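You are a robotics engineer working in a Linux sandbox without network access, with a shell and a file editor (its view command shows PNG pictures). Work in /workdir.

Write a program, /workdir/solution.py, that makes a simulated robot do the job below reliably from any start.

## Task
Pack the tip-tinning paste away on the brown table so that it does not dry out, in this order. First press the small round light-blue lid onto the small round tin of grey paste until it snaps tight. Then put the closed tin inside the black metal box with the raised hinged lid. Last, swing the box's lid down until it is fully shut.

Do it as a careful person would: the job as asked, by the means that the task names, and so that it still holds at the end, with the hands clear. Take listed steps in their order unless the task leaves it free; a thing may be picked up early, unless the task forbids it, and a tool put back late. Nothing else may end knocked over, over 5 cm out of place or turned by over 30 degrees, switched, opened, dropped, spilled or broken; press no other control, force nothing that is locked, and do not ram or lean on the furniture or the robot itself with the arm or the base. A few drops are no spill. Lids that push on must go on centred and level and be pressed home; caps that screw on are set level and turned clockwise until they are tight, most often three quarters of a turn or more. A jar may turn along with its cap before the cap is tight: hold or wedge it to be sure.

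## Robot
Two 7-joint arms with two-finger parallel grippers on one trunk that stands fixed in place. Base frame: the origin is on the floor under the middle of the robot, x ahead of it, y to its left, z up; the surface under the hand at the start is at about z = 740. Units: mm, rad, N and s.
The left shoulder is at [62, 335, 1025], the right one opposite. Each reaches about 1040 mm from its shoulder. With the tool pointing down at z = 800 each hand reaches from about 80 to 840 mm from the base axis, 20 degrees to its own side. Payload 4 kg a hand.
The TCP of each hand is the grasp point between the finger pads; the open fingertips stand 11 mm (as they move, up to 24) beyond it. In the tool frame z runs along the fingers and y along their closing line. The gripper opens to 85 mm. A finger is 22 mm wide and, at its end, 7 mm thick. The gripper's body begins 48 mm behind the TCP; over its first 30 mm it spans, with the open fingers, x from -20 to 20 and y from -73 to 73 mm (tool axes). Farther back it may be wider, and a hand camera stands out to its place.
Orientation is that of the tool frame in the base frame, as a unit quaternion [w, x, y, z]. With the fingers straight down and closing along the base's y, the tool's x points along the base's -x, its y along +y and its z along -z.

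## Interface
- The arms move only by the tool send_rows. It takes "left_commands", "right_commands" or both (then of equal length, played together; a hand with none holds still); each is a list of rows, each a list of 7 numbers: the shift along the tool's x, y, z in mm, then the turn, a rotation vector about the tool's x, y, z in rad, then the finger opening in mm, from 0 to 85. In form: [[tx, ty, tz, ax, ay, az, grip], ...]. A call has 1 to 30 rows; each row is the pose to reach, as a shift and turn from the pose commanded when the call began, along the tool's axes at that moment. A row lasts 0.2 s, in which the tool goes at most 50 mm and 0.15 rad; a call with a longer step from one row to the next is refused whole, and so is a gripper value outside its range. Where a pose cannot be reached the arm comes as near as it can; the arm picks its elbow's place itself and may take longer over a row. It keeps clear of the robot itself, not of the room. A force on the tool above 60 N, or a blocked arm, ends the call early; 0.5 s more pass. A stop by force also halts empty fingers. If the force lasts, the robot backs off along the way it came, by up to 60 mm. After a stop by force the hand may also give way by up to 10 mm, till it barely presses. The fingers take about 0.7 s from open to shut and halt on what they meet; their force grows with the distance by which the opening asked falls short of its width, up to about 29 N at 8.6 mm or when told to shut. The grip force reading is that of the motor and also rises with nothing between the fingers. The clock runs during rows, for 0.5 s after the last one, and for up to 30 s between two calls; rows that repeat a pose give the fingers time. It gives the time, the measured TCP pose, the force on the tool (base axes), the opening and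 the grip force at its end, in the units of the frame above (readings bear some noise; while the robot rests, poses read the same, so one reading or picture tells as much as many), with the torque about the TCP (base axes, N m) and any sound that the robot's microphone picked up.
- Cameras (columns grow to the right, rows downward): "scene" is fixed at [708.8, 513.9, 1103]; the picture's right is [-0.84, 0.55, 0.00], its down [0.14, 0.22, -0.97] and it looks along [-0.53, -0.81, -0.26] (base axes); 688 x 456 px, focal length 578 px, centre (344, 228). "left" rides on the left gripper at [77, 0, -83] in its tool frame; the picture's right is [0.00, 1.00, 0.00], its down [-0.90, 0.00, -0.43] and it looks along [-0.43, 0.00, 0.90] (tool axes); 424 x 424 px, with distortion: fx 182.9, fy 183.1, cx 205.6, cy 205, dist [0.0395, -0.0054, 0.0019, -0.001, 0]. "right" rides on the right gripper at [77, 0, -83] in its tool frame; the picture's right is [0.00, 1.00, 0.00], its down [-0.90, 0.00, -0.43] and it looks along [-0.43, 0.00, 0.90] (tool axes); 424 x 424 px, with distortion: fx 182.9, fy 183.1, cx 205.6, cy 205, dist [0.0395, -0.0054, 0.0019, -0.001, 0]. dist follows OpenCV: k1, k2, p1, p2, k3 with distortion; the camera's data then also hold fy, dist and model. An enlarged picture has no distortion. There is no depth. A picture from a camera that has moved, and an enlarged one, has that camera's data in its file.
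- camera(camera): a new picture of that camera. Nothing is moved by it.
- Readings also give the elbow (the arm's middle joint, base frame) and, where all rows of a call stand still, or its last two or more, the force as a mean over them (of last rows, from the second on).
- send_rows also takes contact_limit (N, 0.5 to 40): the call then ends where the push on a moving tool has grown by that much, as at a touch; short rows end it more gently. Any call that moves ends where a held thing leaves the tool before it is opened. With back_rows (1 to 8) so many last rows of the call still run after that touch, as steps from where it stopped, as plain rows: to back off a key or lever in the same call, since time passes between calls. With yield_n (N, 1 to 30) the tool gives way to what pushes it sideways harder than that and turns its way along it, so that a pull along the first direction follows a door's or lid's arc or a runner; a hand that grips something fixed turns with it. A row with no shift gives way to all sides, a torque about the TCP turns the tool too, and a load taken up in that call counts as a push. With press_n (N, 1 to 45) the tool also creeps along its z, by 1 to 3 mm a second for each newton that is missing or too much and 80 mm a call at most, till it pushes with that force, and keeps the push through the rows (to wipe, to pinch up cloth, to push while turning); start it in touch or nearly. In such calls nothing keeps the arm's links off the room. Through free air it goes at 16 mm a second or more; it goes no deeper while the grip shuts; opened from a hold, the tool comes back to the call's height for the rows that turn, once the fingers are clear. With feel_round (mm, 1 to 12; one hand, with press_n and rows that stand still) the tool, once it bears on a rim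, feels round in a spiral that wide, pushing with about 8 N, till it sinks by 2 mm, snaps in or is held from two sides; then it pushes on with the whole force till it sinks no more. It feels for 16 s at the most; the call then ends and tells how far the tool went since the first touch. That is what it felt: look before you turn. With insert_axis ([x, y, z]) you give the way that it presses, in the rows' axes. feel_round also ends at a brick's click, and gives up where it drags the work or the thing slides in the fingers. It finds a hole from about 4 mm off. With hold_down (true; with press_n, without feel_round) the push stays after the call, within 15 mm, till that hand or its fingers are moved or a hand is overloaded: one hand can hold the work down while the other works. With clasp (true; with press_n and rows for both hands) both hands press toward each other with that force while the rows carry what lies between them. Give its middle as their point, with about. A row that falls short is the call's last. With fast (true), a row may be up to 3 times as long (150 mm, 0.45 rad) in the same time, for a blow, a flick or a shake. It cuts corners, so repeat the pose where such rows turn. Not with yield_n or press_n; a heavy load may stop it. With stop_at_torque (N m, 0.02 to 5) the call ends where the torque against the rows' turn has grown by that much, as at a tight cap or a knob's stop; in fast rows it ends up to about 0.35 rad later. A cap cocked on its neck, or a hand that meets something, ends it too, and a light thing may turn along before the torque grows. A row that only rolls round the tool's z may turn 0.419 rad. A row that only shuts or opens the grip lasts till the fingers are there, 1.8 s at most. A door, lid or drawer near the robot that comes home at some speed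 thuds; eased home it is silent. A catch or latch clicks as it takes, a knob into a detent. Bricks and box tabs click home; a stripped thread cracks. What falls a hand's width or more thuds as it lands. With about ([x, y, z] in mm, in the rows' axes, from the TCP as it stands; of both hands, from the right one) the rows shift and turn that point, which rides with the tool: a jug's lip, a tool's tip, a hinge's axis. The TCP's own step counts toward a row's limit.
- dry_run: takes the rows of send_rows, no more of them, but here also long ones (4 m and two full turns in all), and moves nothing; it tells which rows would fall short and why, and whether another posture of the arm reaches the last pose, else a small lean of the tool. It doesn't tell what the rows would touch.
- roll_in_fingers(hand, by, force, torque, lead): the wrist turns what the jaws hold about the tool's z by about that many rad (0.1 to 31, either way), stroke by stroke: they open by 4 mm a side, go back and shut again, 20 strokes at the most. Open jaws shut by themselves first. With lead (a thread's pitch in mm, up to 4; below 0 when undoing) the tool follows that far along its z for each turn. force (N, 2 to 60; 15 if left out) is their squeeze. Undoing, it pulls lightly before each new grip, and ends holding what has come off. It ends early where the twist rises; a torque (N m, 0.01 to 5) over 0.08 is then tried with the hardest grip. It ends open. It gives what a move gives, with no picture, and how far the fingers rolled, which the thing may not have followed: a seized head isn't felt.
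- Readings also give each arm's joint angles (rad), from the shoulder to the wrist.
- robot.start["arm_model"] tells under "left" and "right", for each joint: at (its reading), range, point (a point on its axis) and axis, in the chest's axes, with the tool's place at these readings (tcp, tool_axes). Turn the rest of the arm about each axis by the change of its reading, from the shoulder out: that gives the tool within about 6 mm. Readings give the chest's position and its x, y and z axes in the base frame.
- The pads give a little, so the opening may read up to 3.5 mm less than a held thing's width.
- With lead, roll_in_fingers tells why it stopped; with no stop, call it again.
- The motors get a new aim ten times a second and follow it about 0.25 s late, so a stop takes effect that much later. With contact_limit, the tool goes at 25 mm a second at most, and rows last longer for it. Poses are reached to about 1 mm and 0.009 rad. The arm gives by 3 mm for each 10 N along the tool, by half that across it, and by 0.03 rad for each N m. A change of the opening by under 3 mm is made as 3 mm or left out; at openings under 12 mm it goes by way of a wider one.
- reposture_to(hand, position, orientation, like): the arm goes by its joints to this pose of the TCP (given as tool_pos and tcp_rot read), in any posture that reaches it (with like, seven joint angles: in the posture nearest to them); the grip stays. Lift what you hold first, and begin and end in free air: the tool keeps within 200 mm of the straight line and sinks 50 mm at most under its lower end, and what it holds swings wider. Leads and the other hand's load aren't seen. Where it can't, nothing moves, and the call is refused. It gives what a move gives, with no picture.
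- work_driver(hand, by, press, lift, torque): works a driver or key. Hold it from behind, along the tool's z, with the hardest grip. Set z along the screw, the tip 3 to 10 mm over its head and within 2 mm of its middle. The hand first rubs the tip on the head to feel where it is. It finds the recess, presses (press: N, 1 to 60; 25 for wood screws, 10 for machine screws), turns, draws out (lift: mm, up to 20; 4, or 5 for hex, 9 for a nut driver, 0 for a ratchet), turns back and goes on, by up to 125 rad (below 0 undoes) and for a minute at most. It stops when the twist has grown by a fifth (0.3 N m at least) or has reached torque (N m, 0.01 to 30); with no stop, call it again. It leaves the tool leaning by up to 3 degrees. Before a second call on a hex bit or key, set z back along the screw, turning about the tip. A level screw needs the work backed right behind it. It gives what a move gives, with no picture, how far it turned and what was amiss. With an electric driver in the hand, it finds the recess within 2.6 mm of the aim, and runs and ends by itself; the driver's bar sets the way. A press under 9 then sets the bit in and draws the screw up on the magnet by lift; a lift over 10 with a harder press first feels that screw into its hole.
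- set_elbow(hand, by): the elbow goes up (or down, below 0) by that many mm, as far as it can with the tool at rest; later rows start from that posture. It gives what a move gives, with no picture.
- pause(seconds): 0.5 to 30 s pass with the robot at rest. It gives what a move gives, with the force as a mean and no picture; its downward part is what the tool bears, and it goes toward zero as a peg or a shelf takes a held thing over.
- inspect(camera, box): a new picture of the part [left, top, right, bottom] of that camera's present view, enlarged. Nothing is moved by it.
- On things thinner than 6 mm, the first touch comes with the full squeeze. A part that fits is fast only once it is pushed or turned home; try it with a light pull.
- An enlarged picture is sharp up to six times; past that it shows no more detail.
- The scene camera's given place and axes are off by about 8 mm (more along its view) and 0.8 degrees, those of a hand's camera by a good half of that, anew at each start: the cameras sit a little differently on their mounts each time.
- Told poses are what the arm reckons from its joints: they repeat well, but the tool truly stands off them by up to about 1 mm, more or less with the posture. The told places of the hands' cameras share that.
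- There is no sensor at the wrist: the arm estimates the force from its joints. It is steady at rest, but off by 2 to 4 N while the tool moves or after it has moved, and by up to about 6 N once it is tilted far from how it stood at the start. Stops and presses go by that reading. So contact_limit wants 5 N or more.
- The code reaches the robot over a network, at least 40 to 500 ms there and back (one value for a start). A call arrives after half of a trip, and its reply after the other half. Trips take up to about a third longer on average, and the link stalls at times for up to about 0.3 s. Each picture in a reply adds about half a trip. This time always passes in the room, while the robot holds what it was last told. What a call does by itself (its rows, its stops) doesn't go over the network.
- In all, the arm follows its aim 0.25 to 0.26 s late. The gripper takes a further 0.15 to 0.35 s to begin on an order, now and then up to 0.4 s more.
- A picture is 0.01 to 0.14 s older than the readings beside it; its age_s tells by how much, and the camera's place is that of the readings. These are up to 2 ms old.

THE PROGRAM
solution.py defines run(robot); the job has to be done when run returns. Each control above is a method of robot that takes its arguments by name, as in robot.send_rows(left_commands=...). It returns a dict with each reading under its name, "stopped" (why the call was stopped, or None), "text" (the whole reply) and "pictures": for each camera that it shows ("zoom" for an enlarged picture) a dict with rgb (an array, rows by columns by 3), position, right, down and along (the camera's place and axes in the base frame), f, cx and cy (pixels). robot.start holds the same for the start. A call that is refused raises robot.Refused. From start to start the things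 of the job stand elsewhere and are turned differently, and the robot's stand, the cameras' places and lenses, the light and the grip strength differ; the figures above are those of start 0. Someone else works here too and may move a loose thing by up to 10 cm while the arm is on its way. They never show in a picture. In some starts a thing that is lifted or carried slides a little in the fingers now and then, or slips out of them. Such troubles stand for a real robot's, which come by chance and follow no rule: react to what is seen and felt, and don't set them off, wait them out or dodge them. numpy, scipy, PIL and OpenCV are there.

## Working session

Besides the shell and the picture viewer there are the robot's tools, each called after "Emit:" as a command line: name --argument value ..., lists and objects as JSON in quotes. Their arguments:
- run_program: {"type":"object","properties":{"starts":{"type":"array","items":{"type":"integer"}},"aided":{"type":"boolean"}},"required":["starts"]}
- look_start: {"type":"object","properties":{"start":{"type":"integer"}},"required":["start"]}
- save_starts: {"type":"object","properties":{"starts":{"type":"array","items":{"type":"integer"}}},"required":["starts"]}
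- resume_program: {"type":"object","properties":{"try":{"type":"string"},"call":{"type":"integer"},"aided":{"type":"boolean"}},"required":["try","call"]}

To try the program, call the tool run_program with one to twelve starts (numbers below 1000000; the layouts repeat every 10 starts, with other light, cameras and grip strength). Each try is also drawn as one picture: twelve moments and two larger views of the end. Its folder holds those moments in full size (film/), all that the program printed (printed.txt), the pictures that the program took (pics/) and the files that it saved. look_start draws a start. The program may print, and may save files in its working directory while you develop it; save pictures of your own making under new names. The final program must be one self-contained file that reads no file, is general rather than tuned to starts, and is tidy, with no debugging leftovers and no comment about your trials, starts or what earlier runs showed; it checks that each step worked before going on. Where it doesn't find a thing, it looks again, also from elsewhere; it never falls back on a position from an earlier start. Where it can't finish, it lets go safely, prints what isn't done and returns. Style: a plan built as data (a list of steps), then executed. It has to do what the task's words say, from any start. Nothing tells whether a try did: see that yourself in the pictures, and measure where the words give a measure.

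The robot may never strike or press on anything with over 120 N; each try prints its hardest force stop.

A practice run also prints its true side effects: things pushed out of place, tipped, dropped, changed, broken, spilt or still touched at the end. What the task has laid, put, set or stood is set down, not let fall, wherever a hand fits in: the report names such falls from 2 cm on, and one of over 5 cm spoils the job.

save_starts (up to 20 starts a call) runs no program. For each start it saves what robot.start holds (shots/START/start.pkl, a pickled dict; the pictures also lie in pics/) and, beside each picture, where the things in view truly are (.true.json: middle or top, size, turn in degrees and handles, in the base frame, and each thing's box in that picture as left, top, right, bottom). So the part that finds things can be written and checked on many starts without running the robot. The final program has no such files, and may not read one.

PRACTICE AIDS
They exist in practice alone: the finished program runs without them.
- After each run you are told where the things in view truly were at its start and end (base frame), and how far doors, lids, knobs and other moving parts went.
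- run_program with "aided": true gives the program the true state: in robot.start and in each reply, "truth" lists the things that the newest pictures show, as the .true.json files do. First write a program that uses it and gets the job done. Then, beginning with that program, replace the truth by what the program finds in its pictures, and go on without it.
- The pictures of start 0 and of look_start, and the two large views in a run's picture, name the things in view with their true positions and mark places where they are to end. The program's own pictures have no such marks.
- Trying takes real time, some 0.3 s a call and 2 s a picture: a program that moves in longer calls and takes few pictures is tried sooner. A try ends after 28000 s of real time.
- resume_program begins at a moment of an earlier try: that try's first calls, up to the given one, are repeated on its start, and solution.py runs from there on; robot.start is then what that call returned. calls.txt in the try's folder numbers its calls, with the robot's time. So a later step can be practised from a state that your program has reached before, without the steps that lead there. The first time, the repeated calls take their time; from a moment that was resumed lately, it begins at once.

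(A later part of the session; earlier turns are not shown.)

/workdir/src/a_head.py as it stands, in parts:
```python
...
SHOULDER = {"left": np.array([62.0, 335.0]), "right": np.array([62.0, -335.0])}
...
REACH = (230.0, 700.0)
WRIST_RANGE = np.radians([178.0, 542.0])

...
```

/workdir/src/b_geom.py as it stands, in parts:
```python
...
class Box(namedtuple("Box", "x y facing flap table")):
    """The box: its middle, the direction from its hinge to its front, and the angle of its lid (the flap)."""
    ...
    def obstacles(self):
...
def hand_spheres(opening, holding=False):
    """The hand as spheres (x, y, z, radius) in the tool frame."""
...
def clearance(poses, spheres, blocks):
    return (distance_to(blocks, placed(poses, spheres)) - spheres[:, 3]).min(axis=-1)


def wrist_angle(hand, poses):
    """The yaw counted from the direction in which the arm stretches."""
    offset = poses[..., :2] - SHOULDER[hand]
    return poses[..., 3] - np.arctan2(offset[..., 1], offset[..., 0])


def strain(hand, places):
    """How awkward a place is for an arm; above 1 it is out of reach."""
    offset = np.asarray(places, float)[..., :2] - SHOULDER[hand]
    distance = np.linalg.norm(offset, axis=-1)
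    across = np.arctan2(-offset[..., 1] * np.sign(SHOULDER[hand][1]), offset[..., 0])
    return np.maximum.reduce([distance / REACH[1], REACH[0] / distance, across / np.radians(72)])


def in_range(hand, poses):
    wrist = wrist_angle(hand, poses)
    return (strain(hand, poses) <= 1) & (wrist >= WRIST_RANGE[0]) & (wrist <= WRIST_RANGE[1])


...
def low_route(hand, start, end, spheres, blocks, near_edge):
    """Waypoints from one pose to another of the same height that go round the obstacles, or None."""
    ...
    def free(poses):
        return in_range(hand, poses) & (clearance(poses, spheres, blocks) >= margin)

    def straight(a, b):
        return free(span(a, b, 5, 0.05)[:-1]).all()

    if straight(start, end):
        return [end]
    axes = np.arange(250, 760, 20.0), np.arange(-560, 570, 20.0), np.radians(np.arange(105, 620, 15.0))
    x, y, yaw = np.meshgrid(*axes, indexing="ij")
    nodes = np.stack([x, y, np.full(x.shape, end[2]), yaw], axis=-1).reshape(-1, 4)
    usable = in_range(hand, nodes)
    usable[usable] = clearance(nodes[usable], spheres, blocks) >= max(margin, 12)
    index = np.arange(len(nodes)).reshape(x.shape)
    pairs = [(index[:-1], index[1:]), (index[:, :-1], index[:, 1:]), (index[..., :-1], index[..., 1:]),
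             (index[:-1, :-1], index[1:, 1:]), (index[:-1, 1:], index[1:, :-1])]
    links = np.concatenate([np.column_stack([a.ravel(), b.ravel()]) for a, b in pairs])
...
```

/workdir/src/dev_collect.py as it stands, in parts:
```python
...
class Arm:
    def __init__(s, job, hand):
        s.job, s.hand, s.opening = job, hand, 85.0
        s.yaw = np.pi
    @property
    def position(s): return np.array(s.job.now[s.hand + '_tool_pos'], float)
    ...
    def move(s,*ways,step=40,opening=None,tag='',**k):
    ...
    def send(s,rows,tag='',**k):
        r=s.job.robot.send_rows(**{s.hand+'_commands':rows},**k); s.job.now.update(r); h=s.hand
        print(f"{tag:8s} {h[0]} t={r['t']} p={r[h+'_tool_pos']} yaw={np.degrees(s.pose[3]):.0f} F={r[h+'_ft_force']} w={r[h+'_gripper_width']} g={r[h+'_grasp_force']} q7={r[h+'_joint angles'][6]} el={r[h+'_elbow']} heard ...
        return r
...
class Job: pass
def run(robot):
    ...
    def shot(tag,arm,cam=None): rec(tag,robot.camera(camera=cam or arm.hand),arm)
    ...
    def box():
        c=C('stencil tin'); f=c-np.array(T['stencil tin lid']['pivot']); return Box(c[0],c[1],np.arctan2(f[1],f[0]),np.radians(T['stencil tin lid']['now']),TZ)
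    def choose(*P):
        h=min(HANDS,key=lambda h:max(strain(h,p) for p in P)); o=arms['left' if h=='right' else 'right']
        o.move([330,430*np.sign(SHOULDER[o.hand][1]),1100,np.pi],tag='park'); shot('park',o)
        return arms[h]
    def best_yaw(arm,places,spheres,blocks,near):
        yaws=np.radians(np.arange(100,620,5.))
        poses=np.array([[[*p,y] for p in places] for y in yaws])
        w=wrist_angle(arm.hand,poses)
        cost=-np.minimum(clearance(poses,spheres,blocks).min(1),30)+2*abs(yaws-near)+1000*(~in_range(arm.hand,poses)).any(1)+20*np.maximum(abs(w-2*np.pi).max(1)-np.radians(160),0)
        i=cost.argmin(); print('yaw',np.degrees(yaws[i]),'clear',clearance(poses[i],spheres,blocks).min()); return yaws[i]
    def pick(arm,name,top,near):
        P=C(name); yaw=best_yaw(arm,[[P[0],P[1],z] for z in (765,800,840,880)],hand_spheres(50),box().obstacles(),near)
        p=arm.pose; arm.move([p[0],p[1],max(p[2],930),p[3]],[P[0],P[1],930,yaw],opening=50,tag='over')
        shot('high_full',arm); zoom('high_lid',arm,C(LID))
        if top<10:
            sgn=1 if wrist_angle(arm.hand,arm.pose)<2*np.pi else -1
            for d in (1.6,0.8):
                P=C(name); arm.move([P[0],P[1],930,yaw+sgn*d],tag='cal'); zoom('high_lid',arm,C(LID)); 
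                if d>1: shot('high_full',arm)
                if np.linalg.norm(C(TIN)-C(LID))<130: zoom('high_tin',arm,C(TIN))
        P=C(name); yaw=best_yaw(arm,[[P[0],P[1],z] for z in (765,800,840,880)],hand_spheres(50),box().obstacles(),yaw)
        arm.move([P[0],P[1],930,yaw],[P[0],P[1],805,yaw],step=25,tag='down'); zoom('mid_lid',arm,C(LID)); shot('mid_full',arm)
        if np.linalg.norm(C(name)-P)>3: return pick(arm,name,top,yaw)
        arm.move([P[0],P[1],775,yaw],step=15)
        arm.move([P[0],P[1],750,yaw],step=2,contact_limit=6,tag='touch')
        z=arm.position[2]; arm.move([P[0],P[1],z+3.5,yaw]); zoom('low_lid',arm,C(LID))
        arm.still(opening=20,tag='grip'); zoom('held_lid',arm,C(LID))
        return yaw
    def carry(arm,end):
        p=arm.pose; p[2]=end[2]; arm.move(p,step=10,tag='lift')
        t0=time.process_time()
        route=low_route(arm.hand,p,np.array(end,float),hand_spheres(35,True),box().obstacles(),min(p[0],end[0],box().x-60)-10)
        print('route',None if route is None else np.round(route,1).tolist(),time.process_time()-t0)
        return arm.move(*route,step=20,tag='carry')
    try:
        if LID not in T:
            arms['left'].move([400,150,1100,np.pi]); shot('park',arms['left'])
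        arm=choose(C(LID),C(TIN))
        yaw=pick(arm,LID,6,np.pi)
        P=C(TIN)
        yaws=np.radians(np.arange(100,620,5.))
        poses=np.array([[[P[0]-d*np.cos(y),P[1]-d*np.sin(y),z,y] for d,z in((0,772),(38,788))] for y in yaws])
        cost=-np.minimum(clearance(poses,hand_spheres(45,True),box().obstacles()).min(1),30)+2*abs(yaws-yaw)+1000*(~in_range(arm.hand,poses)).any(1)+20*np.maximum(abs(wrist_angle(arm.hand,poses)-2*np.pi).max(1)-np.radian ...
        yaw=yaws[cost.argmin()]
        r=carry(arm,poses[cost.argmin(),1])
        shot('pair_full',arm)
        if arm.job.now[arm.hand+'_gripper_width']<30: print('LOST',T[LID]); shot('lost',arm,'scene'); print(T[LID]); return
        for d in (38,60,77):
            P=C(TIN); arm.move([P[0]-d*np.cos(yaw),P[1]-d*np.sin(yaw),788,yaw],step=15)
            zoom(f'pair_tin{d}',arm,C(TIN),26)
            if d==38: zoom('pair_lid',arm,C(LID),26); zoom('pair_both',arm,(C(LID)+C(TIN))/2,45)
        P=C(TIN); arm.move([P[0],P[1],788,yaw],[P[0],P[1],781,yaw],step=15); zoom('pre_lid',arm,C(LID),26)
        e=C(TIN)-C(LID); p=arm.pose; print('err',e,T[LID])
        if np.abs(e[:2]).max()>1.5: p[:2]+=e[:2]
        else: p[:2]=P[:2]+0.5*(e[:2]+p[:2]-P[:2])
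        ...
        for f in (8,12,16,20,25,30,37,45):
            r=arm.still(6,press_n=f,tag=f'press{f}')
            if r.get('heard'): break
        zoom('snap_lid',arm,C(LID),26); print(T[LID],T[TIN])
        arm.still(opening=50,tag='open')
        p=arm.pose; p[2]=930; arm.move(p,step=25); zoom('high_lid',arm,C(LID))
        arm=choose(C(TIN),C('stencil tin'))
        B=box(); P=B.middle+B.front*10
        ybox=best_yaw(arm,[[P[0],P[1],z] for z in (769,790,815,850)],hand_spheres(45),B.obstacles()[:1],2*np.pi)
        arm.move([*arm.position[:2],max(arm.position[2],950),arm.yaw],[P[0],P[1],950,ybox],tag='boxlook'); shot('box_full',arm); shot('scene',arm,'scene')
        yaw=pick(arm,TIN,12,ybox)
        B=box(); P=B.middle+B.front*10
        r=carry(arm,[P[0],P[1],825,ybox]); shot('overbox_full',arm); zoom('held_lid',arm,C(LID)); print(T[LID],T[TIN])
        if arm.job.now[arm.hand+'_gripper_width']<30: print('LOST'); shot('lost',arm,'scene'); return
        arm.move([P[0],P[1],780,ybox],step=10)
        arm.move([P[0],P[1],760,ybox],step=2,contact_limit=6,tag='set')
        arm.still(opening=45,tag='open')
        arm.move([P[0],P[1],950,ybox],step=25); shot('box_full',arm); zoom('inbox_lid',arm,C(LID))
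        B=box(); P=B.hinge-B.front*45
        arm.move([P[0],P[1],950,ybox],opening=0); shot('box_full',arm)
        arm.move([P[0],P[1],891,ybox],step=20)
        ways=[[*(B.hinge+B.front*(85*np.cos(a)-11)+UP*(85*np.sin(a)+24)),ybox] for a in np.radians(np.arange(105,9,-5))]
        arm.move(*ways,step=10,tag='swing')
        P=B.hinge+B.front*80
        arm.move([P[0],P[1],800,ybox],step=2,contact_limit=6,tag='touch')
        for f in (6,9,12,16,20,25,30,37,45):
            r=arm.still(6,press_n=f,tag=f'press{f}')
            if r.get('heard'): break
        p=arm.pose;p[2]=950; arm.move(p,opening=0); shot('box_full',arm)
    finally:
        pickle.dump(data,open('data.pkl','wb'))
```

View /workdir/v/a.png

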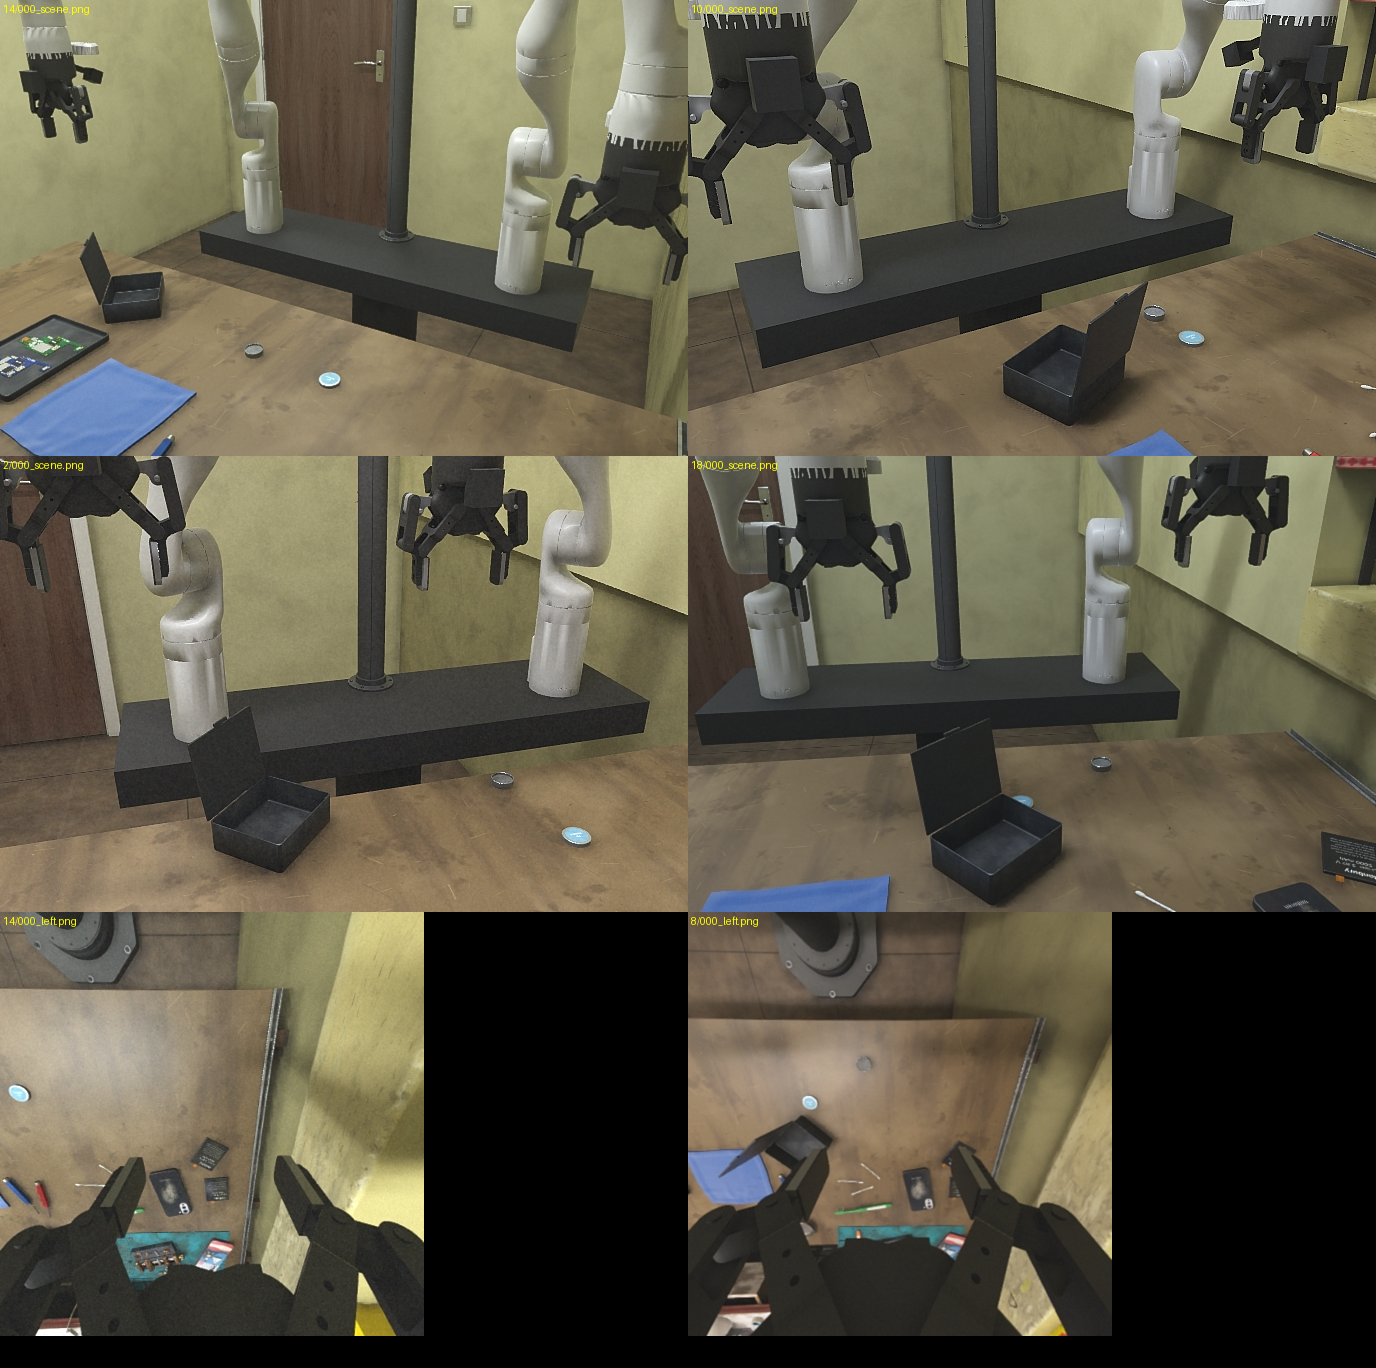

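```bash
cd /workdir; python3 - <<'E'
import re
s=open('src/a_head.py').read()
s=s.replace("WRIST_RANGE = np.radians([178.0, 542.0])","WRIST_RANGE = np.radians(160.0)")
open('src/a_head.py','w').write(s)
s=open('src/b_geom.py').read()
s=s.replace("""    wrist = wrist_angle(hand, poses)
    return (strain(hand, poses) <= 1) & (wrist >= WRIST_RANGE[0]) & (wrist <= WRIST_RANGE[1])""","""    return (strain(hand, poses) <= 1) & (np.abs(wrist_angle(hand, poses)) <= WRIST_RANGE)""")
s=s.replace("np.arange(105, 620, 15.0)","np.arange(-240, 241, 15.0)")
open('src/b_geom.py','w').write(s)
s=open('src/dev_collect.py').read()
s=s.replace("        s.yaw = np.pi\n","""        p=s.position; o=p[:2]-SHOULDER[hand]; s.yaw=np.arctan2(o[1],o[0])+job.now[hand+'_joint angles'][6]*(-1 if hand=='left' else 1)\n""")
s=s.replace("o.move([330,430*np.sign(SHOULDER[o.hand][1]),1100,np.pi],tag='park')","pk=np.array([310,260 if o.hand=='left' else -380,1100,0.]); pk[3]=np.sign(wrist_angle(o.hand,o.pose))*np.radians(100)-wrist_angle(o.hand,pk); q=o.pose; q[2]=max(q[2],950); q[3]+=np.clip(wrist_angle(o.hand,q),-1.9,1.9)-wrist_angle(o.hand,q); o.move(q,pk,tag='park')")
s=s.replace("np.arange(100,620,5.)","np.arange(-240,240,5.)").replace("abs(w-2*np.pi).max(1)-np.radians(160)","abs(w).max(1)-np.radians(125)").replace("abs(wrist_angle(arm.hand,poses)-2*np.pi).max(1)-np.radians(160)","abs(wrist_angle(arm.hand,poses)).max(1)-np.radians(125)")
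s=s.replace("wrist_angle(arm.hand,arm.pose)<2*np.pi","wrist_angle(arm.hand,arm.pose)<0").replace("pick(arm,LID,6,np.pi)","pick(arm,LID,6,arm.yaw)").replace("B.obstacles()[:1],2*np.pi)","B.obstacles()[:1],0)")
s=s.replace("arms['left'].move([400,150,1100,np.pi])","arms['left'].move([400,150,1100,arms['left'].yaw])")
s=s.replace("        shot('pair_full',arm)\n","        shot('pair_full',arm); shot('scene',arm,'scene')\n").replace("shot('overbox_full',arm);","shot('overbox_full',arm); shot('scene',arm,'scene');")
s=s.replace("shot('mid_full',arm)","shot('mid_full',arm); shot('scene',arm,'scene')")
s=s.replace("for f in (6,9,12,16,20,25,30,37,45):\n","for f in (6,9,12,16,20,25,30,37,45):\n            if J.now.get('heard'): break\n").replace("s.job.now.update(r); h=s.hand","s.job.now.update(r); s.job.now['heard']=r.get('heard'); h=s.hand")
open('src/dev_collect.py','w').write(s)
E
cat src/a_head.py src/b_geom.py src/dev_collect.py > solution.py; python3 - <<'E'
from solution import *
B=Box(637,62,np.radians(42),np.radians(100),740.)
sp=hand_spheres(35,True)
s=np.array([443,232,825,np.radians(5)]);e=np.array([644.4,68.7,825,np.radians(5)])
print(clearance(np.array([s,e]),sp,B.obstacles()))
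print(low_route('left',s,e,sp,B.obstacles(),400))
for off in (0,10,20):
  print(off,[round(clearance(np.array([[*(B.middle+B.front*off)[:2],z,B.facing+np.radians(d)] for z in (769,790,815,850)]),hand_spheres(45),B.obstacles()[:1]).min()) for d in range(0,181,15)])
  print(off,[round(clearance(np.array([[*(B.middle+B.front*off)[:2],z,B.facing+np.radians(d)] for z in (769,790,815,850)]),hand_spheres(45),B.obstacles()[1:]).min()) for d in range(0,181,15)])
E
```

```text
[134.14912917  26.54045714]
None
0 [5, 4, 6, 3, -5, -11, -12, -11, -5, -16, -22, -15, -12]
0 [10, 11, 14, 10, 6, 3, 2, 3, 6, 10, 14, 11, 10]
10 [14, 14, 16, 13, 5, -1, -2, -1, 5, -6, -19, -23, -21]
10 [10, 11, 8, 2, -1, -2, -2, -2, -1, 2, 8, 11, 10]
20 [24, 24, 26, 23, 14, 9, 7, 9, 14, 3, -9, -17, -20]
20 [10, 6, 1, -5, -9, -9, -9, -9, -9, -5, 1, 6, 10]
```

```bash
cd /workdir; python3 - <<'E'
s=open('src/dev_collect.py').read()
s=s.replace("hand_spheres(35,True),box().obstacles(),min","hand_spheres(35,True),box().obstacles()[:1 if end[2]>800 else 5],min").replace("[P[0],P[1],825,ybox]","[P[0],P[1],815,ybox]")
open('src/dev_collect.py','w').write(s)
E
cat src/a_head.py src/b_geom.py src/dev_collect.py > solution.py
```

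```text
(no output)
```

Emit:
run_program --starts '[1,4,5,6,7,8,9,10,11,12,13,14]' --aided true

```text
start 1: the program ran to its end; ended at 121 s after 86 calls; force stops 0; side effects: none; picture: runs/006_start1/film.png
truly, at the start (base frame, mm): tip tinner tin middle [413.0, -179.0, 745.0], turned 61.0 degrees; stencil tin middle [460.0, -21.0, 761.0], turned -132.0 degrees; stencil tin lid middle [505.0, -61.0, 831.0], turned to 100.0 degrees (shut 0.0, open 110.0); phone mainboard middle [635.0, -366.0, 746.0], turned -89.0 degrees; board tray middle [665.0, -365.0, 747.0], turned -88.0 degrees; tip tinner lid middle [480.0, 100.0, 743.0], turned -90.0 degrees; phone mainboard middle [700.0, -364.0, 746.0], turned -86.0 degrees; microfibre cloth middle [703.0, -152.0, 743.0], its own corners [[605.0, -59.0, 743.0], [609.0, -245.0, 743.0], [795.0, -242.0, 743.0], [791.0, -57.0, 743.0]], 100% lying open; cotton swab middle [688.0, 229.0, 742.0], turned -138.0 degrees
truly, at the end (base frame, mm): stencil tin middle [460.0, -21.0, 761.0], turned -132.0 degrees; stencil tin lid middle [459.0, -20.0, 783.0], turned to -0.0 degrees (shut 0.0, open 110.0); tip tinner lid middle [452.0, -13.0, 754.0], turned -80.0 degrees; flat precision screwdriver middle [756.0, -6.0, 746.0], turned 14.0 degrees; microfibre cloth middle [703.0, -152.0, 743.0], its own corners [[605.0, -59.0, 743.0], [609.0, -245.0, 743.0], [795.0, -242.0, 743.0], [791.0, -57.0, 743.0]], 100% lying open; cross precision screwdriver middle [771.0, 40.0, 746.0], turned -6.0 degrees; cotton swab middle [726.0, 168.0, 742.0], turned -96.0 degrees; cotton swab middle [688.0, 229.0, 742.0], turned -138.0 degrees; cotton swab middle [762.0, 200.0, 742.0], turned -66.0 degrees
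truly, parts that move: stencil tin lid turns from 0 (shut) to 110 (open) degrees: 100 at the start, -0 to 100 on the way, -0 at the end
e': 'tip tinner tin', 'centre': [452.0, -13.0, 796.0], 'size': [31.0, 31.0, 10.0], 'yaw': 56.0, 'tilt': 0, 'foot_top_z': [791.0, 801.0]}
         r t=93.7 p=[452.1, -14.8, 779.2] yaw=100 F=[0.8, -1.8, -0.1] w=34.8 g=28.2 q7=0.553 el=[370.8, -238.9, 1293.0] heard=None stop= 
set      r t=96.4 p=[452.5, -13.8, 768.5] yaw=100 F=[0.3, 0.3, -0.7] w=34.8 g=29.3 q7=0.529 el=[373.2, -233.0, 1289.0] heard=None stop=stopped in row 9 (right hand): the force on the tool changed by as much as was asked; the commanded pose now lies on the row's line, as far along as t ['stopped in row 9 (right hand)']
open     r t=97.8 p=[452.5, -13.7, 768.4] yaw=100 F=[0.5, 0.4, -1.3] w=44.9 g=0.1 q7=0.529 el=[373.2, -233.0, 1289.0] heard=None stop= 
         r t=100.3 p=[452.8, -14.6, 951.0] yaw=100 F=[-0.7, -0.3, -1.4] w=44.9 g=0.1 q7=0.703 el=[308.0, -275.1, 1359.9] heard=None stop= 
   MOVED tip tinner tin [452.0, -13.0, 796.0] [452.0, -14.0, 749.0] 0
   MOVED tip tinner lid [452.0, -14.0, 801.0] [452.0, -14.0, 754.0] 0
         r t=102.7 p=[531.0, -84.4, 949.1] yaw=100 F=[0.4, -1.6, -0.3] w=0.0 g=21.7 q7=0.904 el=[334.9, -315.0, 1343.0] heard=None stop= 
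         r t=104.6 p=[530.3, -83.9, 890.3] yaw=100 F=[0.0, -1.0, 0.1] w=0.0 g=21.5 q7=0.864 el=[353.1, -309.8, 1326.0] heard=None stop= 
swing    r t=109.6 p=[445.1, -6.9, 827.9] yaw=100 F=[1.2, 0.0, -0.3] w=0.0 g=22.0 q7=0.569 el=[347.0, -242.0, 1320.1] heard=None stop= 
swing    r t=110.6 p=[443.5, -6.6, 821.1] yaw=100 F=[0.1, -0.7, -1.5] w=0.0 g=21.5 q7=0.571 el=[351.0, -244.1, 1317.0] heard=None stop= 
touch    r t=113.0 p=[441.5, -3.0, 812.4] yaw=100 F=[0.0, -1.0, 1.7] w=0.0 g=21.6 q7=0.56 el=[353.1, -236.1, 1312.1] heard=None stop=stopped in row 8 (right hand): the force on the tool changed by as much as was asked; the commanded pose now lies on the row's line, as far along as t ['stopped in row 8 (right hand)']
press6   r t=115.0 p=[441.4, -2.9, 811.1] yaw=100 F=[-0.5, -0.2, 6.4] w=0.0 g=19.0 q7=0.555 el=[353.0, -236.9, 1313.0] heard=None stop= 
press9   r t=117.0 p=[441.3, -2.9, 809.8] yaw=100 F=[-0.6, -0.4, 7.5] w=0.0 g=19.0 q7=0.555 el=[353.1, -237.0, 1312.1] heard=None stop= 
press12  r t=119.1 p=[441.2, -2.8, 808.7] yaw=100 F=[-0.9, -1.1, 10.7] w=0.0 g=18.7 q7=0.552 el=[353.0, -235.2, 1312.1] heard=click stop= 
         r t=120.7 p=[441.5, -3.2, 943.7] yaw=100 F=[0.0, -0.3, -0.8] w=0.0 g=21.3 q7=0.682 el=[307.0, -266.1, 1359.7] heard=None stop= 
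   MOVED stencil tin lid [505.0, -61.0, 831.0] [459.0, -20.0, 783.0] None

start 4: the program ran to its end; ended at 100 s after 86 calls; force stops 0; side effects: none; picture: runs/006_start4/film.png
truly, at the start (base frame, mm): tip tinner tin middle [527.0, 0.0, 745.0], turned -115.0 degrees; stencil tin middle [512.0, -300.0, 761.0], turned -138.0 degrees; stencil tin lid middle [553.0, -345.0, 831.0], turned to 100.0 degrees (shut 0.0, open 110.0); tip tinner lid middle [530.0, 150.0, 743.0], turned -90.0 degrees
truly, at the end (base frame, mm): stencil tin middle [512.0, -300.0, 761.0], turned -138.0 degrees; stencil tin lid middle [512.0, -300.0, 783.0], turned to -0.0 degrees (shut 0.0, open 110.0); tip tinner lid middle [505.0, -293.0, 754.0], turned -89.0 degrees; phone mainboard middle [685.0, -316.0, 746.0], turned -89.0 degrees; board tray middle [715.0, -315.0, 747.0], turned -88.0 degrees; phone mainboard middle [750.0, -314.0, 746.0], turned -86.0 degrees; microfibre cloth middle [753.0, -102.0, 743.0], its own corners [[655.0, -9.0, 743.0], [659.0, -195.0, 743.0], [845.0, -192.0, 743.0], [841.0, -7.0, 743.0]], 100% lying open; cleaner lid middle [809.0, -590.0, 856.0], turned to -0.0 degrees (shut 0.0, open 105.0)
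truly, parts that move: stencil tin lid turns from 0 (shut) to 110 (open) degrees: 100 at the start, -0 to 100 on the way, -0 at the end; cleaner lid turns from 0 (shut) to 105 (open) degrees: -0 at the start, -0 to -0 on the way, -0 at the end; cleaner start button slides from 0 (shut) to 2 (open) mm: -0 at the start, -0 to -0 on the way, -0 at the end
e': 'tip tinner tin', 'centre': [506.0, -293.0, 795.0], 'size': [31.0, 31.0, 10.0], 'yaw': -115.0, 'tilt': 0, 'foot_top_z': [790.0, 800.0]}
         r t=75.7 p=[505.5, -293.9, 779.6] yaw=95 F=[-0.4, -0.8, 0.3] w=35.2 g=27.4 q7=1.916 el=[324.2, -251.2, 1342.0] heard=None stop= 
set      r t=78.1 p=[505.1, -292.9, 768.1] yaw=95 F=[0.3, 0.1, 1.0] w=35.2 g=27.9 q7=1.923 el=[330.8, -252.2, 1337.1] heard=None stop=stopped in row 9 (right hand): the force on the tool changed by as much as was asked; the commanded pose now lies on the row's line, as far along as t ['stopped in row 9 (right hand)']
open     r t=79.3 p=[505.1, -293.0, 768.1] yaw=95 F=[0.4, 0.1, 0.7] w=45.1 g=0.0 q7=1.923 el=[330.8, -252.2, 1337.1] heard=None stop= 
         r t=81.5 p=[505.3, -292.3, 950.3] yaw=95 F=[0.2, 0.6, -1.0] w=45.1 g=0.0 q7=1.775 el=[228.8, -268.8, 1405.1] heard=None stop= 
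   MOVED tip tinner tin [506.0, -293.0, 795.0] [505.0, -293.0, 749.0] 0
   MOVED tip tinner lid [506.0, -293.0, 800.0] [505.0, -293.0, 754.0] 0
         r t=83.5 p=[576.7, -370.0, 949.9] yaw=95 F=[0.3, 0.2, 1.1] w=0.0 g=17.4 q7=1.948 el=[293.1, -291.0, 1373.0] heard=None stop= 
         r t=85.0 p=[576.5, -370.3, 891.2] yaw=95 F=[0.4, -0.6, 1.2] w=0.0 g=17.6 q7=1.97 el=[316.0, -292.0, 1355.9] heard=None stop= 
swing    r t=89.6 p=[496.8, -284.3, 827.6] yaw=95 F=[0.0, -0.6, 0.8] w=0.0 g=17.5 q7=1.852 el=[287.9, -250.0, 1370.0] heard=None stop= 
swing    r t=90.4 p=[496.5, -283.7, 821.2] yaw=95 F=[0.1, -0.3, -0.2] w=0.0 g=17.7 q7=1.848 el=[291.2, -250.0, 1367.1] heard=None stop= 
touch    r t=92.7 p=[494.4, -281.2, 812.3] yaw=95 F=[0.7, -0.2, 2.6] w=0.0 g=18.0 q7=1.866 el=[295.1, -245.1, 1363.1] heard=None stop=stopped in row 8 (right hand): the force on the tool changed by as much as was asked; the commanded pose now lies on the row's line, as far along as t ['stopped in row 8 (right hand)']
press6   r t=94.5 p=[494.4, -281.2, 811.4] yaw=95 F=[-1.1, -0.5, 7.2] w=0.0 g=17.7 q7=1.868 el=[296.0, -246.1, 1363.1] heard=None stop= 
press9   r t=96.3 p=[494.5, -281.2, 811.2] yaw=95 F=[-1.9, -0.8, 8.7] w=0.0 g=18.2 q7=1.868 el=[296.0, -246.1, 1363.1] heard=None stop= 
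press12  r t=98.1 p=[494.3, -280.9, 808.6] yaw=95 F=[-3.1, -0.5, 11.3] w=0.0 g=18.4 q7=1.868 el=[298.1, -245.1, 1362.0] heard=click stop= 
         r t=99.5 p=[494.8, -281.6, 945.1] yaw=95 F=[-1.0, -0.9, 0.2] w=0.0 g=16.8 q7=1.754 el=[221.8, -262.9, 1406.9] heard=None stop= 
   MOVED stencil tin lid [553.0, -345.0, 831.0] [512.0, -300.0, 783.0] None

start 5: the program ran to its end; ended at 91 s after 84 calls; force stops 0; side effects: none; picture: runs/006_start5/film.png
truly, at the start (base frame, mm): tip tinner tin middle [483.0, -93.0, 745.0], turned 175.0 degrees; stencil tin middle [393.0, -284.0, 761.0], turned 154.0 degrees; stencil tin lid middle [367.0, -338.0, 831.0], turned to 100.0 degrees (shut 0.0, open 110.0); tip tinner lid middle [480.0, 50.0, 743.0], turned -90.0 degrees; phone mainboard middle [635.0, -416.0, 746.0], turned -89.0 degrees; board tray middle [665.0, -415.0, 747.0], turned -88.0 degrees; phone mainboard middle [700.0, -414.0, 746.0], turned -86.0 degrees; cleaner lid middle [759.0, -690.0, 856.0], turned to -0.0 degrees (shut 0.0, open 105.0)
truly, at the end (base frame, mm): tip tinner tin middle [398.0, -276.0, 749.0], turned 174.0 degrees; stencil tin middle [393.0, -284.0, 761.0], turned 154.0 degrees; stencil tin lid middle [393.0, -283.0, 783.0], turned to -0.0 degrees (shut 0.0, open 110.0); tip tinner lid middle [398.0, -276.0, 754.0], turned -90.0 degrees; phone mainboard middle [635.0, -416.0, 746.0], turned -89.0 degrees; board tray middle [665.0, -415.0, 747.0], turned -88.0 degrees; microfibre cloth middle [703.0, -202.0, 743.0], its own corners [[605.0, -109.0, 743.0], [609.0, -295.0, 743.0], [795.0, -292.0, 743.0], [791.0, -106.0, 743.0]], 100% lying open; phone mainboard middle [700.0, -414.0, 746.0],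 turned -86.0 degrees
truly, parts that move: stencil tin lid turns from 0 (shut) to 110 (open) degrees: 100 at the start, -0 to 100 on the way, -0 at the end; cleaner lid turns from 0 (shut) to 105 (open) degrees: -0 at the start, -0 to -0 on the way, -0 at the end
inner lid', 'centre': [397.0, -275.0, 800.0], 'size': [36.0, 35.0, 6.0], 'yaw': -90.0, 'tilt': 0, 'foot_top_z': [797.0, 803.0]} {'name': 'tip tinner tin', 'centre': [397.0, -275.0, 795.0], 'size': [31.0, 31.0, 10.0], 'yaw': 175.0, 'tilt': 0, 'foot_top_z': [790.0, 799.0]}
         r t=69.8 p=[397.4, -275.2, 779.9] yaw=25 F=[1.4, -1.1, -0.5] w=35.6 g=27.7 q7=0.223 el=[283.0, -307.9, 1381.1] heard=None stop= 
set      r t=72.1 p=[398.2, -274.8, 768.1] yaw=25 F=[-0.4, -1.5, 1.3] w=35.6 g=27.8 q7=0.22 el=[295.0, -306.0, 1373.1] heard=None stop=stopped in row 9 (right hand): the force on the tool changed by as much as was asked; the commanded pose now lies on the row's line, as far along as t ['stopped in row 9 (right hand)']
open     r t=73.5 p=[398.0, -275.8, 767.8] yaw=25 F=[-0.9, -1.8, 1.2] w=45.6 g=0.0 q7=0.216 el=[295.0, -306.0, 1373.1] heard=None stop= 
         r t=75.7 p=[396.1, -273.6, 950.9] yaw=25 F=[-0.9, -0.1, 0.4] w=45.6 g=0.2 q7=0.25 el=[141.1, -327.1, 1437.9] heard=None stop= 
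   MOVED tip tinner tin [397.0, -275.0, 795.0] [398.0, -276.0, 749.0] 0
   MOVED tip tinner lid [397.0, -275.0, 800.0] [398.0, -276.0, 754.0] 0
         r t=77.7 p=[352.5, -369.3, 949.2] yaw=25 F=[-0.3, -0.2, 1.2] w=0.0 g=15.3 q7=0.585 el=[101.0, -340.0, 1444.1] heard=None stop= 
         r t=79.0 p=[351.5, -369.2, 890.9] yaw=25 F=[0.2, -0.7, -1.6] w=0.0 g=15.0 q7=0.59 el=[143.9, -345.2, 1437.2] heard=None stop= 
swing    r t=83.5 p=[403.0, -265.2, 828.0] yaw=25 F=[-1.1, 0.1, 0.7] w=0.0 g=15.1 q7=0.232 el=[240.9, -306.1, 1403.9] heard=None stop= 
swing    r t=84.3 p=[402.4, -263.3, 820.6] yaw=25 F=[-1.3, -1.3, 2.1] w=0.0 g=15.3 q7=0.222 el=[246.1, -303.0, 1401.0] heard=None stop= 
touch    r t=86.3 p=[404.5, -260.6, 812.0] yaw=25 F=[-0.9, -2.6, 2.3] w=0.0 g=18.3 q7=0.218 el=[256.9, -301.0, 1396.1] heard=None stop=stopped in row 7 (right hand): the force on the tool changed by as much as was asked; the commanded pose now lies on the row's line, as far along as t ['stopped in row 7 (right hand)']
press6   r t=88.0 p=[404.5, -260.8, 811.0] yaw=25 F=[-1.9, -1.8, 4.9] w=0.0 g=18.6 q7=0.218 el=[258.1, -301.1, 1395.1] heard=None stop= 
press9   r t=89.8 p=[404.7, -260.7, 808.7] yaw=25 F=[-3.3, -2.4, 8.4] w=0.0 g=18.0 q7=0.216 el=[260.1, -300.0, 1393.9] heard=click stop= 
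         r t=91.2 p=[404.7, -260.6, 947.0] yaw=25 F=[0.3, -0.5, 0.2] w=0.0 g=15.0 q7=0.216 el=[153.0, -319.0, 1434.9] heard=None stop= 
   MOVED stencil tin lid [367.0, -338.0, 831.0] [393.0, -283.0, 783.0] None

start 6: the program ran to its end; ended at 130 s after 86 calls; force stops 0; side effects: none; picture: runs/006_start6/film.png
truly, at the start (base frame, mm): tip tinner tin middle [335.0, -66.0, 745.0], turned -53.0 degrees; stencil tin middle [379.0, -241.0, 761.0], turned -125.0 degrees; stencil tin lid middle [428.0, -276.0, 831.0], turned to 100.0 degrees (shut 0.0, open 110.0); tip tinner lid middle [480.0, 50.0, 743.0], turned -90.0 degrees; phone mainboard middle [635.0, -416.0, 746.0], turned -89.0 degrees; board tray middle [665.0, -415.0, 747.0], turned -88.0 degrees; phone mainboard middle [700.0, -414.0, 746.0], turned -86.0 degrees; cleaner lid middle [759.0, -690.0, 856.0], turned to -0.0 degrees (shut 0.0, open 105.0)
truly, at the end (base frame, mm): stencil tin middle [379.0, -241.0, 761.0], turned -125.0 degrees; stencil tin lid middle [379.0, -241.0, 783.0], turned to -0.0 degrees (shut 0.0, open 110.0); tip tinner lid middle [371.0, -235.0, 754.0], turned -90.0 degrees; phone mainboard middle [635.0, -416.0, 746.0], turned -89.0 degrees; microfibre cloth middle [703.0, -202.0, 743.0], its own corners [[605.0, -109.0, 743.0], [609.0, -295.0, 743.0], [795.0, -292.0, 743.0], [791.0, -106.0, 743.0]], 100% lying open; board tray middle [665.0, -415.0, 747.0], turned -88.0 degrees; phone mainboard middle [700.0, -414.0, 746.0], turned -86.0 degrees
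truly, parts that move: stencil tin lid turns from 0 (shut) to 110 (open) degrees: 100 at the start, -0 to 100 on the way, -0 at the end; cleaner lid turns from 0 (shut) to 105 (open) degrees: -0 at the start, -0 to -0 on the way, -0 at the end
, -235.0, 795.0], 'size': [31.0, 31.0, 10.0], 'yaw': -54.0, 'tilt': 0, 'foot_top_z': [790.0, 800.0]}
         r t=100.8 p=[370.6, -235.5, 779.6] yaw=110 F=[-1.5, -2.7, -0.8] w=35.2 g=38.6 q7=1.77 el=[266.0, -259.1, 1385.1] heard=None stop= 
set      r t=103.3 p=[371.1, -234.9, 768.3] yaw=110 F=[-1.5, -1.4, 0.3] w=35.2 g=38.5 q7=1.765 el=[278.0, -256.1, 1377.1] heard=None stop=stopped in row 8 (right hand): the force on the tool changed by as much as was asked; the commanded pose now lies on the row's line, as far along as t ['stopped in row 8 (right hand)']
open     r t=104.9 p=[371.1, -234.9, 768.3] yaw=110 F=[-1.4, -1.4, 0.3] w=45.2 g=0.1 q7=1.765 el=[278.0, -256.1, 1377.1] heard=None stop= 
         r t=107.6 p=[371.1, -235.6, 950.4] yaw=110 F=[-0.3, -1.4, -0.5] w=45.2 g=0.1 q7=1.655 el=[123.9, -309.0, 1439.9] heard=None stop= 
   MOVED tip tinner tin [371.0, -235.0, 795.0] [371.0, -235.0, 749.0] 0
   MOVED tip tinner lid [371.0, -235.0, 800.0] [371.0, -235.0, 754.0] 0
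         r t=110.8 p=[456.3, -295.9, 949.2] yaw=110 F=[-0.5, -0.3, -1.0] w=0.0 g=31.7 q7=1.923 el=[189.9, -303.0, 1423.9] heard=None stop= 
         r t=112.9 p=[456.1, -295.2, 891.4] yaw=110 F=[2.9, -1.1, 1.6] w=0.0 g=31.2 q7=1.929 el=[222.0, -296.9, 1412.1] heard=None stop= 
swing    r t=117.9 p=[362.5, -228.7, 828.3] yaw=110 F=[-1.3, 0.2, -1.8] w=0.0 g=31.3 q7=1.731 el=[212.9, -265.1, 1411.2] heard=None stop= 
swing    r t=119.0 p=[360.0, -227.9, 821.0] yaw=110 F=[-0.3, -0.3, -1.5] w=0.0 g=31.5 q7=1.728 el=[218.1, -262.9, 1409.2] heard=None stop= 
touch    r t=121.5 p=[358.5, -226.0, 812.6] yaw=110 F=[-1.4, -1.2, 1.1] w=0.0 g=29.2 q7=1.724 el=[226.1, -258.9, 1404.9] heard=None stop=stopped in row 7 (right hand): the force on the tool changed by as much as was asked; the commanded pose now lies on the row's line, as far along as t ['stopped in row 7 (right hand)']
press6   r t=123.6 p=[358.3, -226.0, 811.4] yaw=110 F=[-1.8, -2.0, 6.0] w=0.0 g=28.2 q7=1.726 el=[227.1, -260.1, 1404.1] heard=None stop= 
press9   r t=125.7 p=[358.3, -225.9, 810.2] yaw=110 F=[-2.2, -2.6, 8.2] w=0.0 g=29.5 q7=1.728 el=[229.2, -260.1, 1404.1] heard=None stop= 
press12  r t=127.9 p=[358.4, -225.7, 808.6] yaw=110 F=[-2.7, -2.6, 11.2] w=0.0 g=28.9 q7=1.723 el=[230.1, -257.9, 1403.0] heard=click stop= 
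         r t=129.6 p=[358.8, -226.2, 946.5] yaw=110 F=[-0.1, -1.3, 1.0] w=0.0 g=31.6 q7=1.621 el=[118.0, -306.8, 1440.9] heard=None stop= 
   MOVED stencil tin lid [428.0, -276.0, 831.0] [379.0, -241.0, 783.0] None

start 7: the program ran to its end; ended at 93 s after 84 calls; force stops 0; side effects: none; picture: runs/006_start7/film.png
truly, at the start (base frame, mm): tip tinner tin middle [437.0, -51.0, 745.0], turned 144.0 degrees; stencil tin middle [517.0, -276.0, 761.0], turned 177.0 degrees; stencil tin lid middle [514.0, -336.0, 831.0], turned to 100.0 degrees (shut 0.0, open 110.0); tip tinner lid middle [530.0, 100.0, 743.0], turned -90.0 degrees; phone mainboard middle [685.0, -366.0, 746.0], turned -89.0 degrees; board tray middle [715.0, -365.0, 747.0], turned -88.0 degrees; phone mainboard middle [750.0, -364.0, 746.0], turned -86.0 degrees
truly, at the end (base frame, mm): stencil tin middle [517.0, -276.0, 761.0], turned 177.0 degrees; stencil tin lid middle [517.0, -276.0, 783.0], turned to -0.0 degrees (shut 0.0, open 110.0); tip tinner lid middle [518.0, -265.0, 754.0], turned -89.0 degrees; phone mainboard middle [685.0, -366.0, 746.0], turned -89.0 degrees; board tray middle [715.0, -365.0, 747.0], turned -88.0 degrees; microfibre cloth middle [753.0, -152.0, 743.0], its own corners [[655.0, -59.0, 743.0], [659.0, -245.0, 743.0], [845.0, -242.0, 743.0], [841.0, -57.0, 743.0]], 100% lying open; phone mainboard middle [750.0, -364.0, 746.0], turned -86.0 degrees
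truly, parts that move: stencil tin lid turns from 0 (shut) to 110 (open) degrees: 100 at the start, -0 to 100 on the way, -0 at the end
{'name': 'tip tinner lid', 'centre': [516.0, -266.0, 800.0], 'size': [36.0, 35.0, 6.0], 'yaw': -90.0, 'tilt': 0, 'foot_top_z': [797.0, 803.0]} {'name': 'tip tinner tin', 'centre': [516.0, -266.0, 795.0], 'size': [31.0, 31.0, 10.0], 'yaw': 143.0, 'tilt': 0, 'foot_top_z': [790.0, 800.0]}
         r t=71.0 p=[517.9, -266.3, 779.9] yaw=50 F=[0.8, 0.5, 0.5] w=35.5 g=19.3 q7=0.92 el=[329.0, -264.0, 1342.1] heard=None stop= 
set      r t=73.5 p=[517.8, -265.3, 768.3] yaw=50 F=[0.2, 0.4, 0.0] w=35.5 g=19.6 q7=0.92 el=[336.9, -263.0, 1334.9] heard=None stop=stopped in row 9 (right hand): the force on the tool changed by as much as was asked; the commanded pose now lies on the row's line, as far along as t ['stopped in row 9 (right hand)']
open     r t=75.0 p=[517.9, -265.3, 768.4] yaw=50 F=[0.5, 0.4, -0.4] w=44.5 g=0.0 q7=0.92 el=[336.9, -263.0, 1334.9] heard=None stop= 
         r t=77.4 p=[517.5, -265.8, 950.5] yaw=50 F=[0.8, -0.3, -0.8] w=44.8 g=0.0 q7=0.834 el=[238.1, -283.1, 1402.9] heard=None stop= 
   MOVED tip tinner tin [516.0, -266.0, 795.0] [518.0, -265.0, 749.0] 0
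   MOVED tip tinner lid [516.0, -266.0, 800.0] [518.0, -265.0, 754.0] 0
         r t=79.0 p=[512.3, -371.3, 949.3] yaw=50 F=[0.3, 0.6, 0.1] w=0.0 g=15.9 q7=1.086 el=[240.0, -319.1, 1405.0] heard=None stop= 
         r t=80.3 p=[512.6, -371.0, 890.8] yaw=50 F=[-0.7, 0.0, 0.3] w=0.0 g=16.1 q7=1.105 el=[268.0, -319.0, 1390.1] heard=None stop= 
swing    r t=84.9 p=[517.5, -254.3, 828.3] yaw=50 F=[0.3, 0.3, 0.6] w=0.0 g=15.7 q7=0.881 el=[299.1, -259.0, 1363.1] heard=None stop= 
swing    r t=85.7 p=[518.5, -253.4, 821.1] yaw=50 F=[-0.3, -0.1, 0.3] w=0.0 g=16.0 q7=0.883 el=[304.0, -258.1, 1360.2] heard=None stop= 
touch    r t=88.0 p=[518.7, -250.0, 812.2] yaw=50 F=[-0.8, 0.4, 3.6] w=0.0 g=9.7 q7=0.876 el=[308.9, -253.1, 1355.1] heard=None stop=stopped in row 8 (right hand): the force on the tool changed by as much as was asked; the commanded pose now lies on the row's line, as far along as t ['stopped in row 8 (right hand)']
press6   r t=89.7 p=[518.7, -249.9, 811.7] yaw=50 F=[-0.9, 0.0, 5.6] w=0.0 g=9.8 q7=0.876 el=[308.9, -253.1, 1355.1] heard=None stop= 
press9   r t=91.5 p=[519.0, -250.0, 809.5] yaw=51 F=[-1.4, 1.1, 7.5] w=0.0 g=10.0 q7=0.883 el=[309.9, -255.0, 1355.1] heard=click stop= 
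         r t=93.1 p=[518.9, -250.3, 946.9] yaw=50 F=[0.0, 0.1, 0.2] w=0.0 g=15.7 q7=0.815 el=[240.9, -273.1, 1400.9] heard=None stop= 
   MOVED stencil tin lid [514.0, -336.0, 831.0] [517.0, -276.0, 783.0] None

start 8: the program ran to its end; ended at 106 s after 82 calls; force stops 0; side effects: none; picture: runs/006_start8/film.png
truly, at the start (base frame, mm): tip tinner tin middle [442.0, 232.0, 745.0], turned 106.0 degrees; stencil tin middle [637.0, 62.0, 761.0], turned 132.0 degrees; stencil tin lid middle [592.0, 22.0, 831.0], turned to 100.0 degrees (shut 0.0, open 110.0); tip tinner lid middle [530.0, 100.0, 743.0], turned -90.0 degrees; cotton swab middle [738.0, 229.0, 742.0], turned -138.0 degrees; microfibre cloth middle [753.0, -152.0, 743.0], its own corners [[655.0, -59.0, 743.0], [659.0, -245.0, 743.0], [845.0, -242.0, 743.0], [841.0, -57.0, 743.0]], 100% lying open; higher capacity phone battery middle [688.0, 470.0, 742.0], turned -121.0 degrees
truly, at the end (base frame, mm): stencil tin middle [639.0, 61.0, 761.0], turned 132.0 degrees; stencil tin lid middle [639.0, 62.0, 783.0], turned to -0.0 degrees (shut 0.0, open 110.0); tip tinner lid middle [646.0, 66.0, 754.0], turned -91.0 degrees; cross precision screwdriver middle [821.0, 40.0, 746.0], turned -6.0 degrees; cotton swab middle [776.0, 168.0, 742.0], turned -96.0 degrees; flat precision screwdriver middle [806.0, -6.0, 746.0], turned 14.0 degrees; cotton swab middle [738.0, 229.0, 742.0], turned -138.0 degrees; cotton swab middle [812.0, 200.0, 742.0], turned -66.0 degrees; microfibre cloth middle [753.0, -152.0, 743.0], its own corners [[655.0, -59.0, 743.0], [659.0, -245.0, 743.0], [845.0, -242.0, 743.0], [841.0, -57.0, 743.0]], 100% lying open; mobile phone middle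 [810.0, 370.0, 746.0], turned -78.0 degrees
truly, parts that move: stencil tin lid turns from 0 (shut) to 110 (open) degrees: 100 at the start, -0 to 100 on the way, -0 at the end
id [443.0, 230.0, 750.0] [645.0, 67.0, 801.0] 0
{'name': 'tip tinner lid', 'centre': [645.0, 67.0, 801.0], 'size': [36.0, 35.0, 6.0], 'yaw': -90.0, 'tilt': 0, 'foot_top_z': [798.0, 804.0]} {'name': 'tip tinner tin', 'centre': [645.0, 67.0, 796.0], 'size': [31.0, 31.0, 10.0], 'yaw': 105.0, 'tilt': 0, 'foot_top_z': [791.0, 801.0]}
         l t=80.5 p=[645.0, 67.5, 779.9] yaw=5 F=[-0.7, 1.4, 2.8] w=35.6 g=23.9 q7=-0.531 el=[397.1, 192.9, 1236.9] heard=None stop= 
set      l t=83.3 p=[646.4, 67.9, 768.3] yaw=5 F=[-0.5, 1.3, 2.1] w=35.6 g=24.0 q7=-0.529 el=[399.8, 192.1, 1230.1] heard=None stop=stopped in row 10 (left hand): the force on the tool changed by as much as was asked; the commanded pose now lies on the row's line, as far along as t ['stopped in row 10 (left hand)']
open     l t=84.7 p=[646.2, 67.7, 768.4] yaw=5 F=[0.0, 0.6, 1.8] w=45.5 g=0.0 q7=-0.527 el=[400.1, 190.0, 1228.9] heard=None stop= 
         l t=87.1 p=[645.5, 68.3, 949.6] yaw=5 F=[0.2, 0.5, 1.0] w=45.5 g=0.0 q7=-0.515 el=[363.2, 206.1, 1289.0] heard=None stop= 
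   MOVED tip tinner tin [645.0, 67.0, 796.0] [645.0, 66.0, 749.0] 0
   MOVED tip tinner lid [645.0, 67.0, 801.0] [645.0, 66.0, 754.0] 0
         l t=89.6 p=[567.4, -2.8, 950.0] yaw=5 F=[0.2, 0.6, 1.2] w=0.0 g=13.6 q7=-0.682 el=[315.8, 176.1, 1321.1] heard=None stop= 
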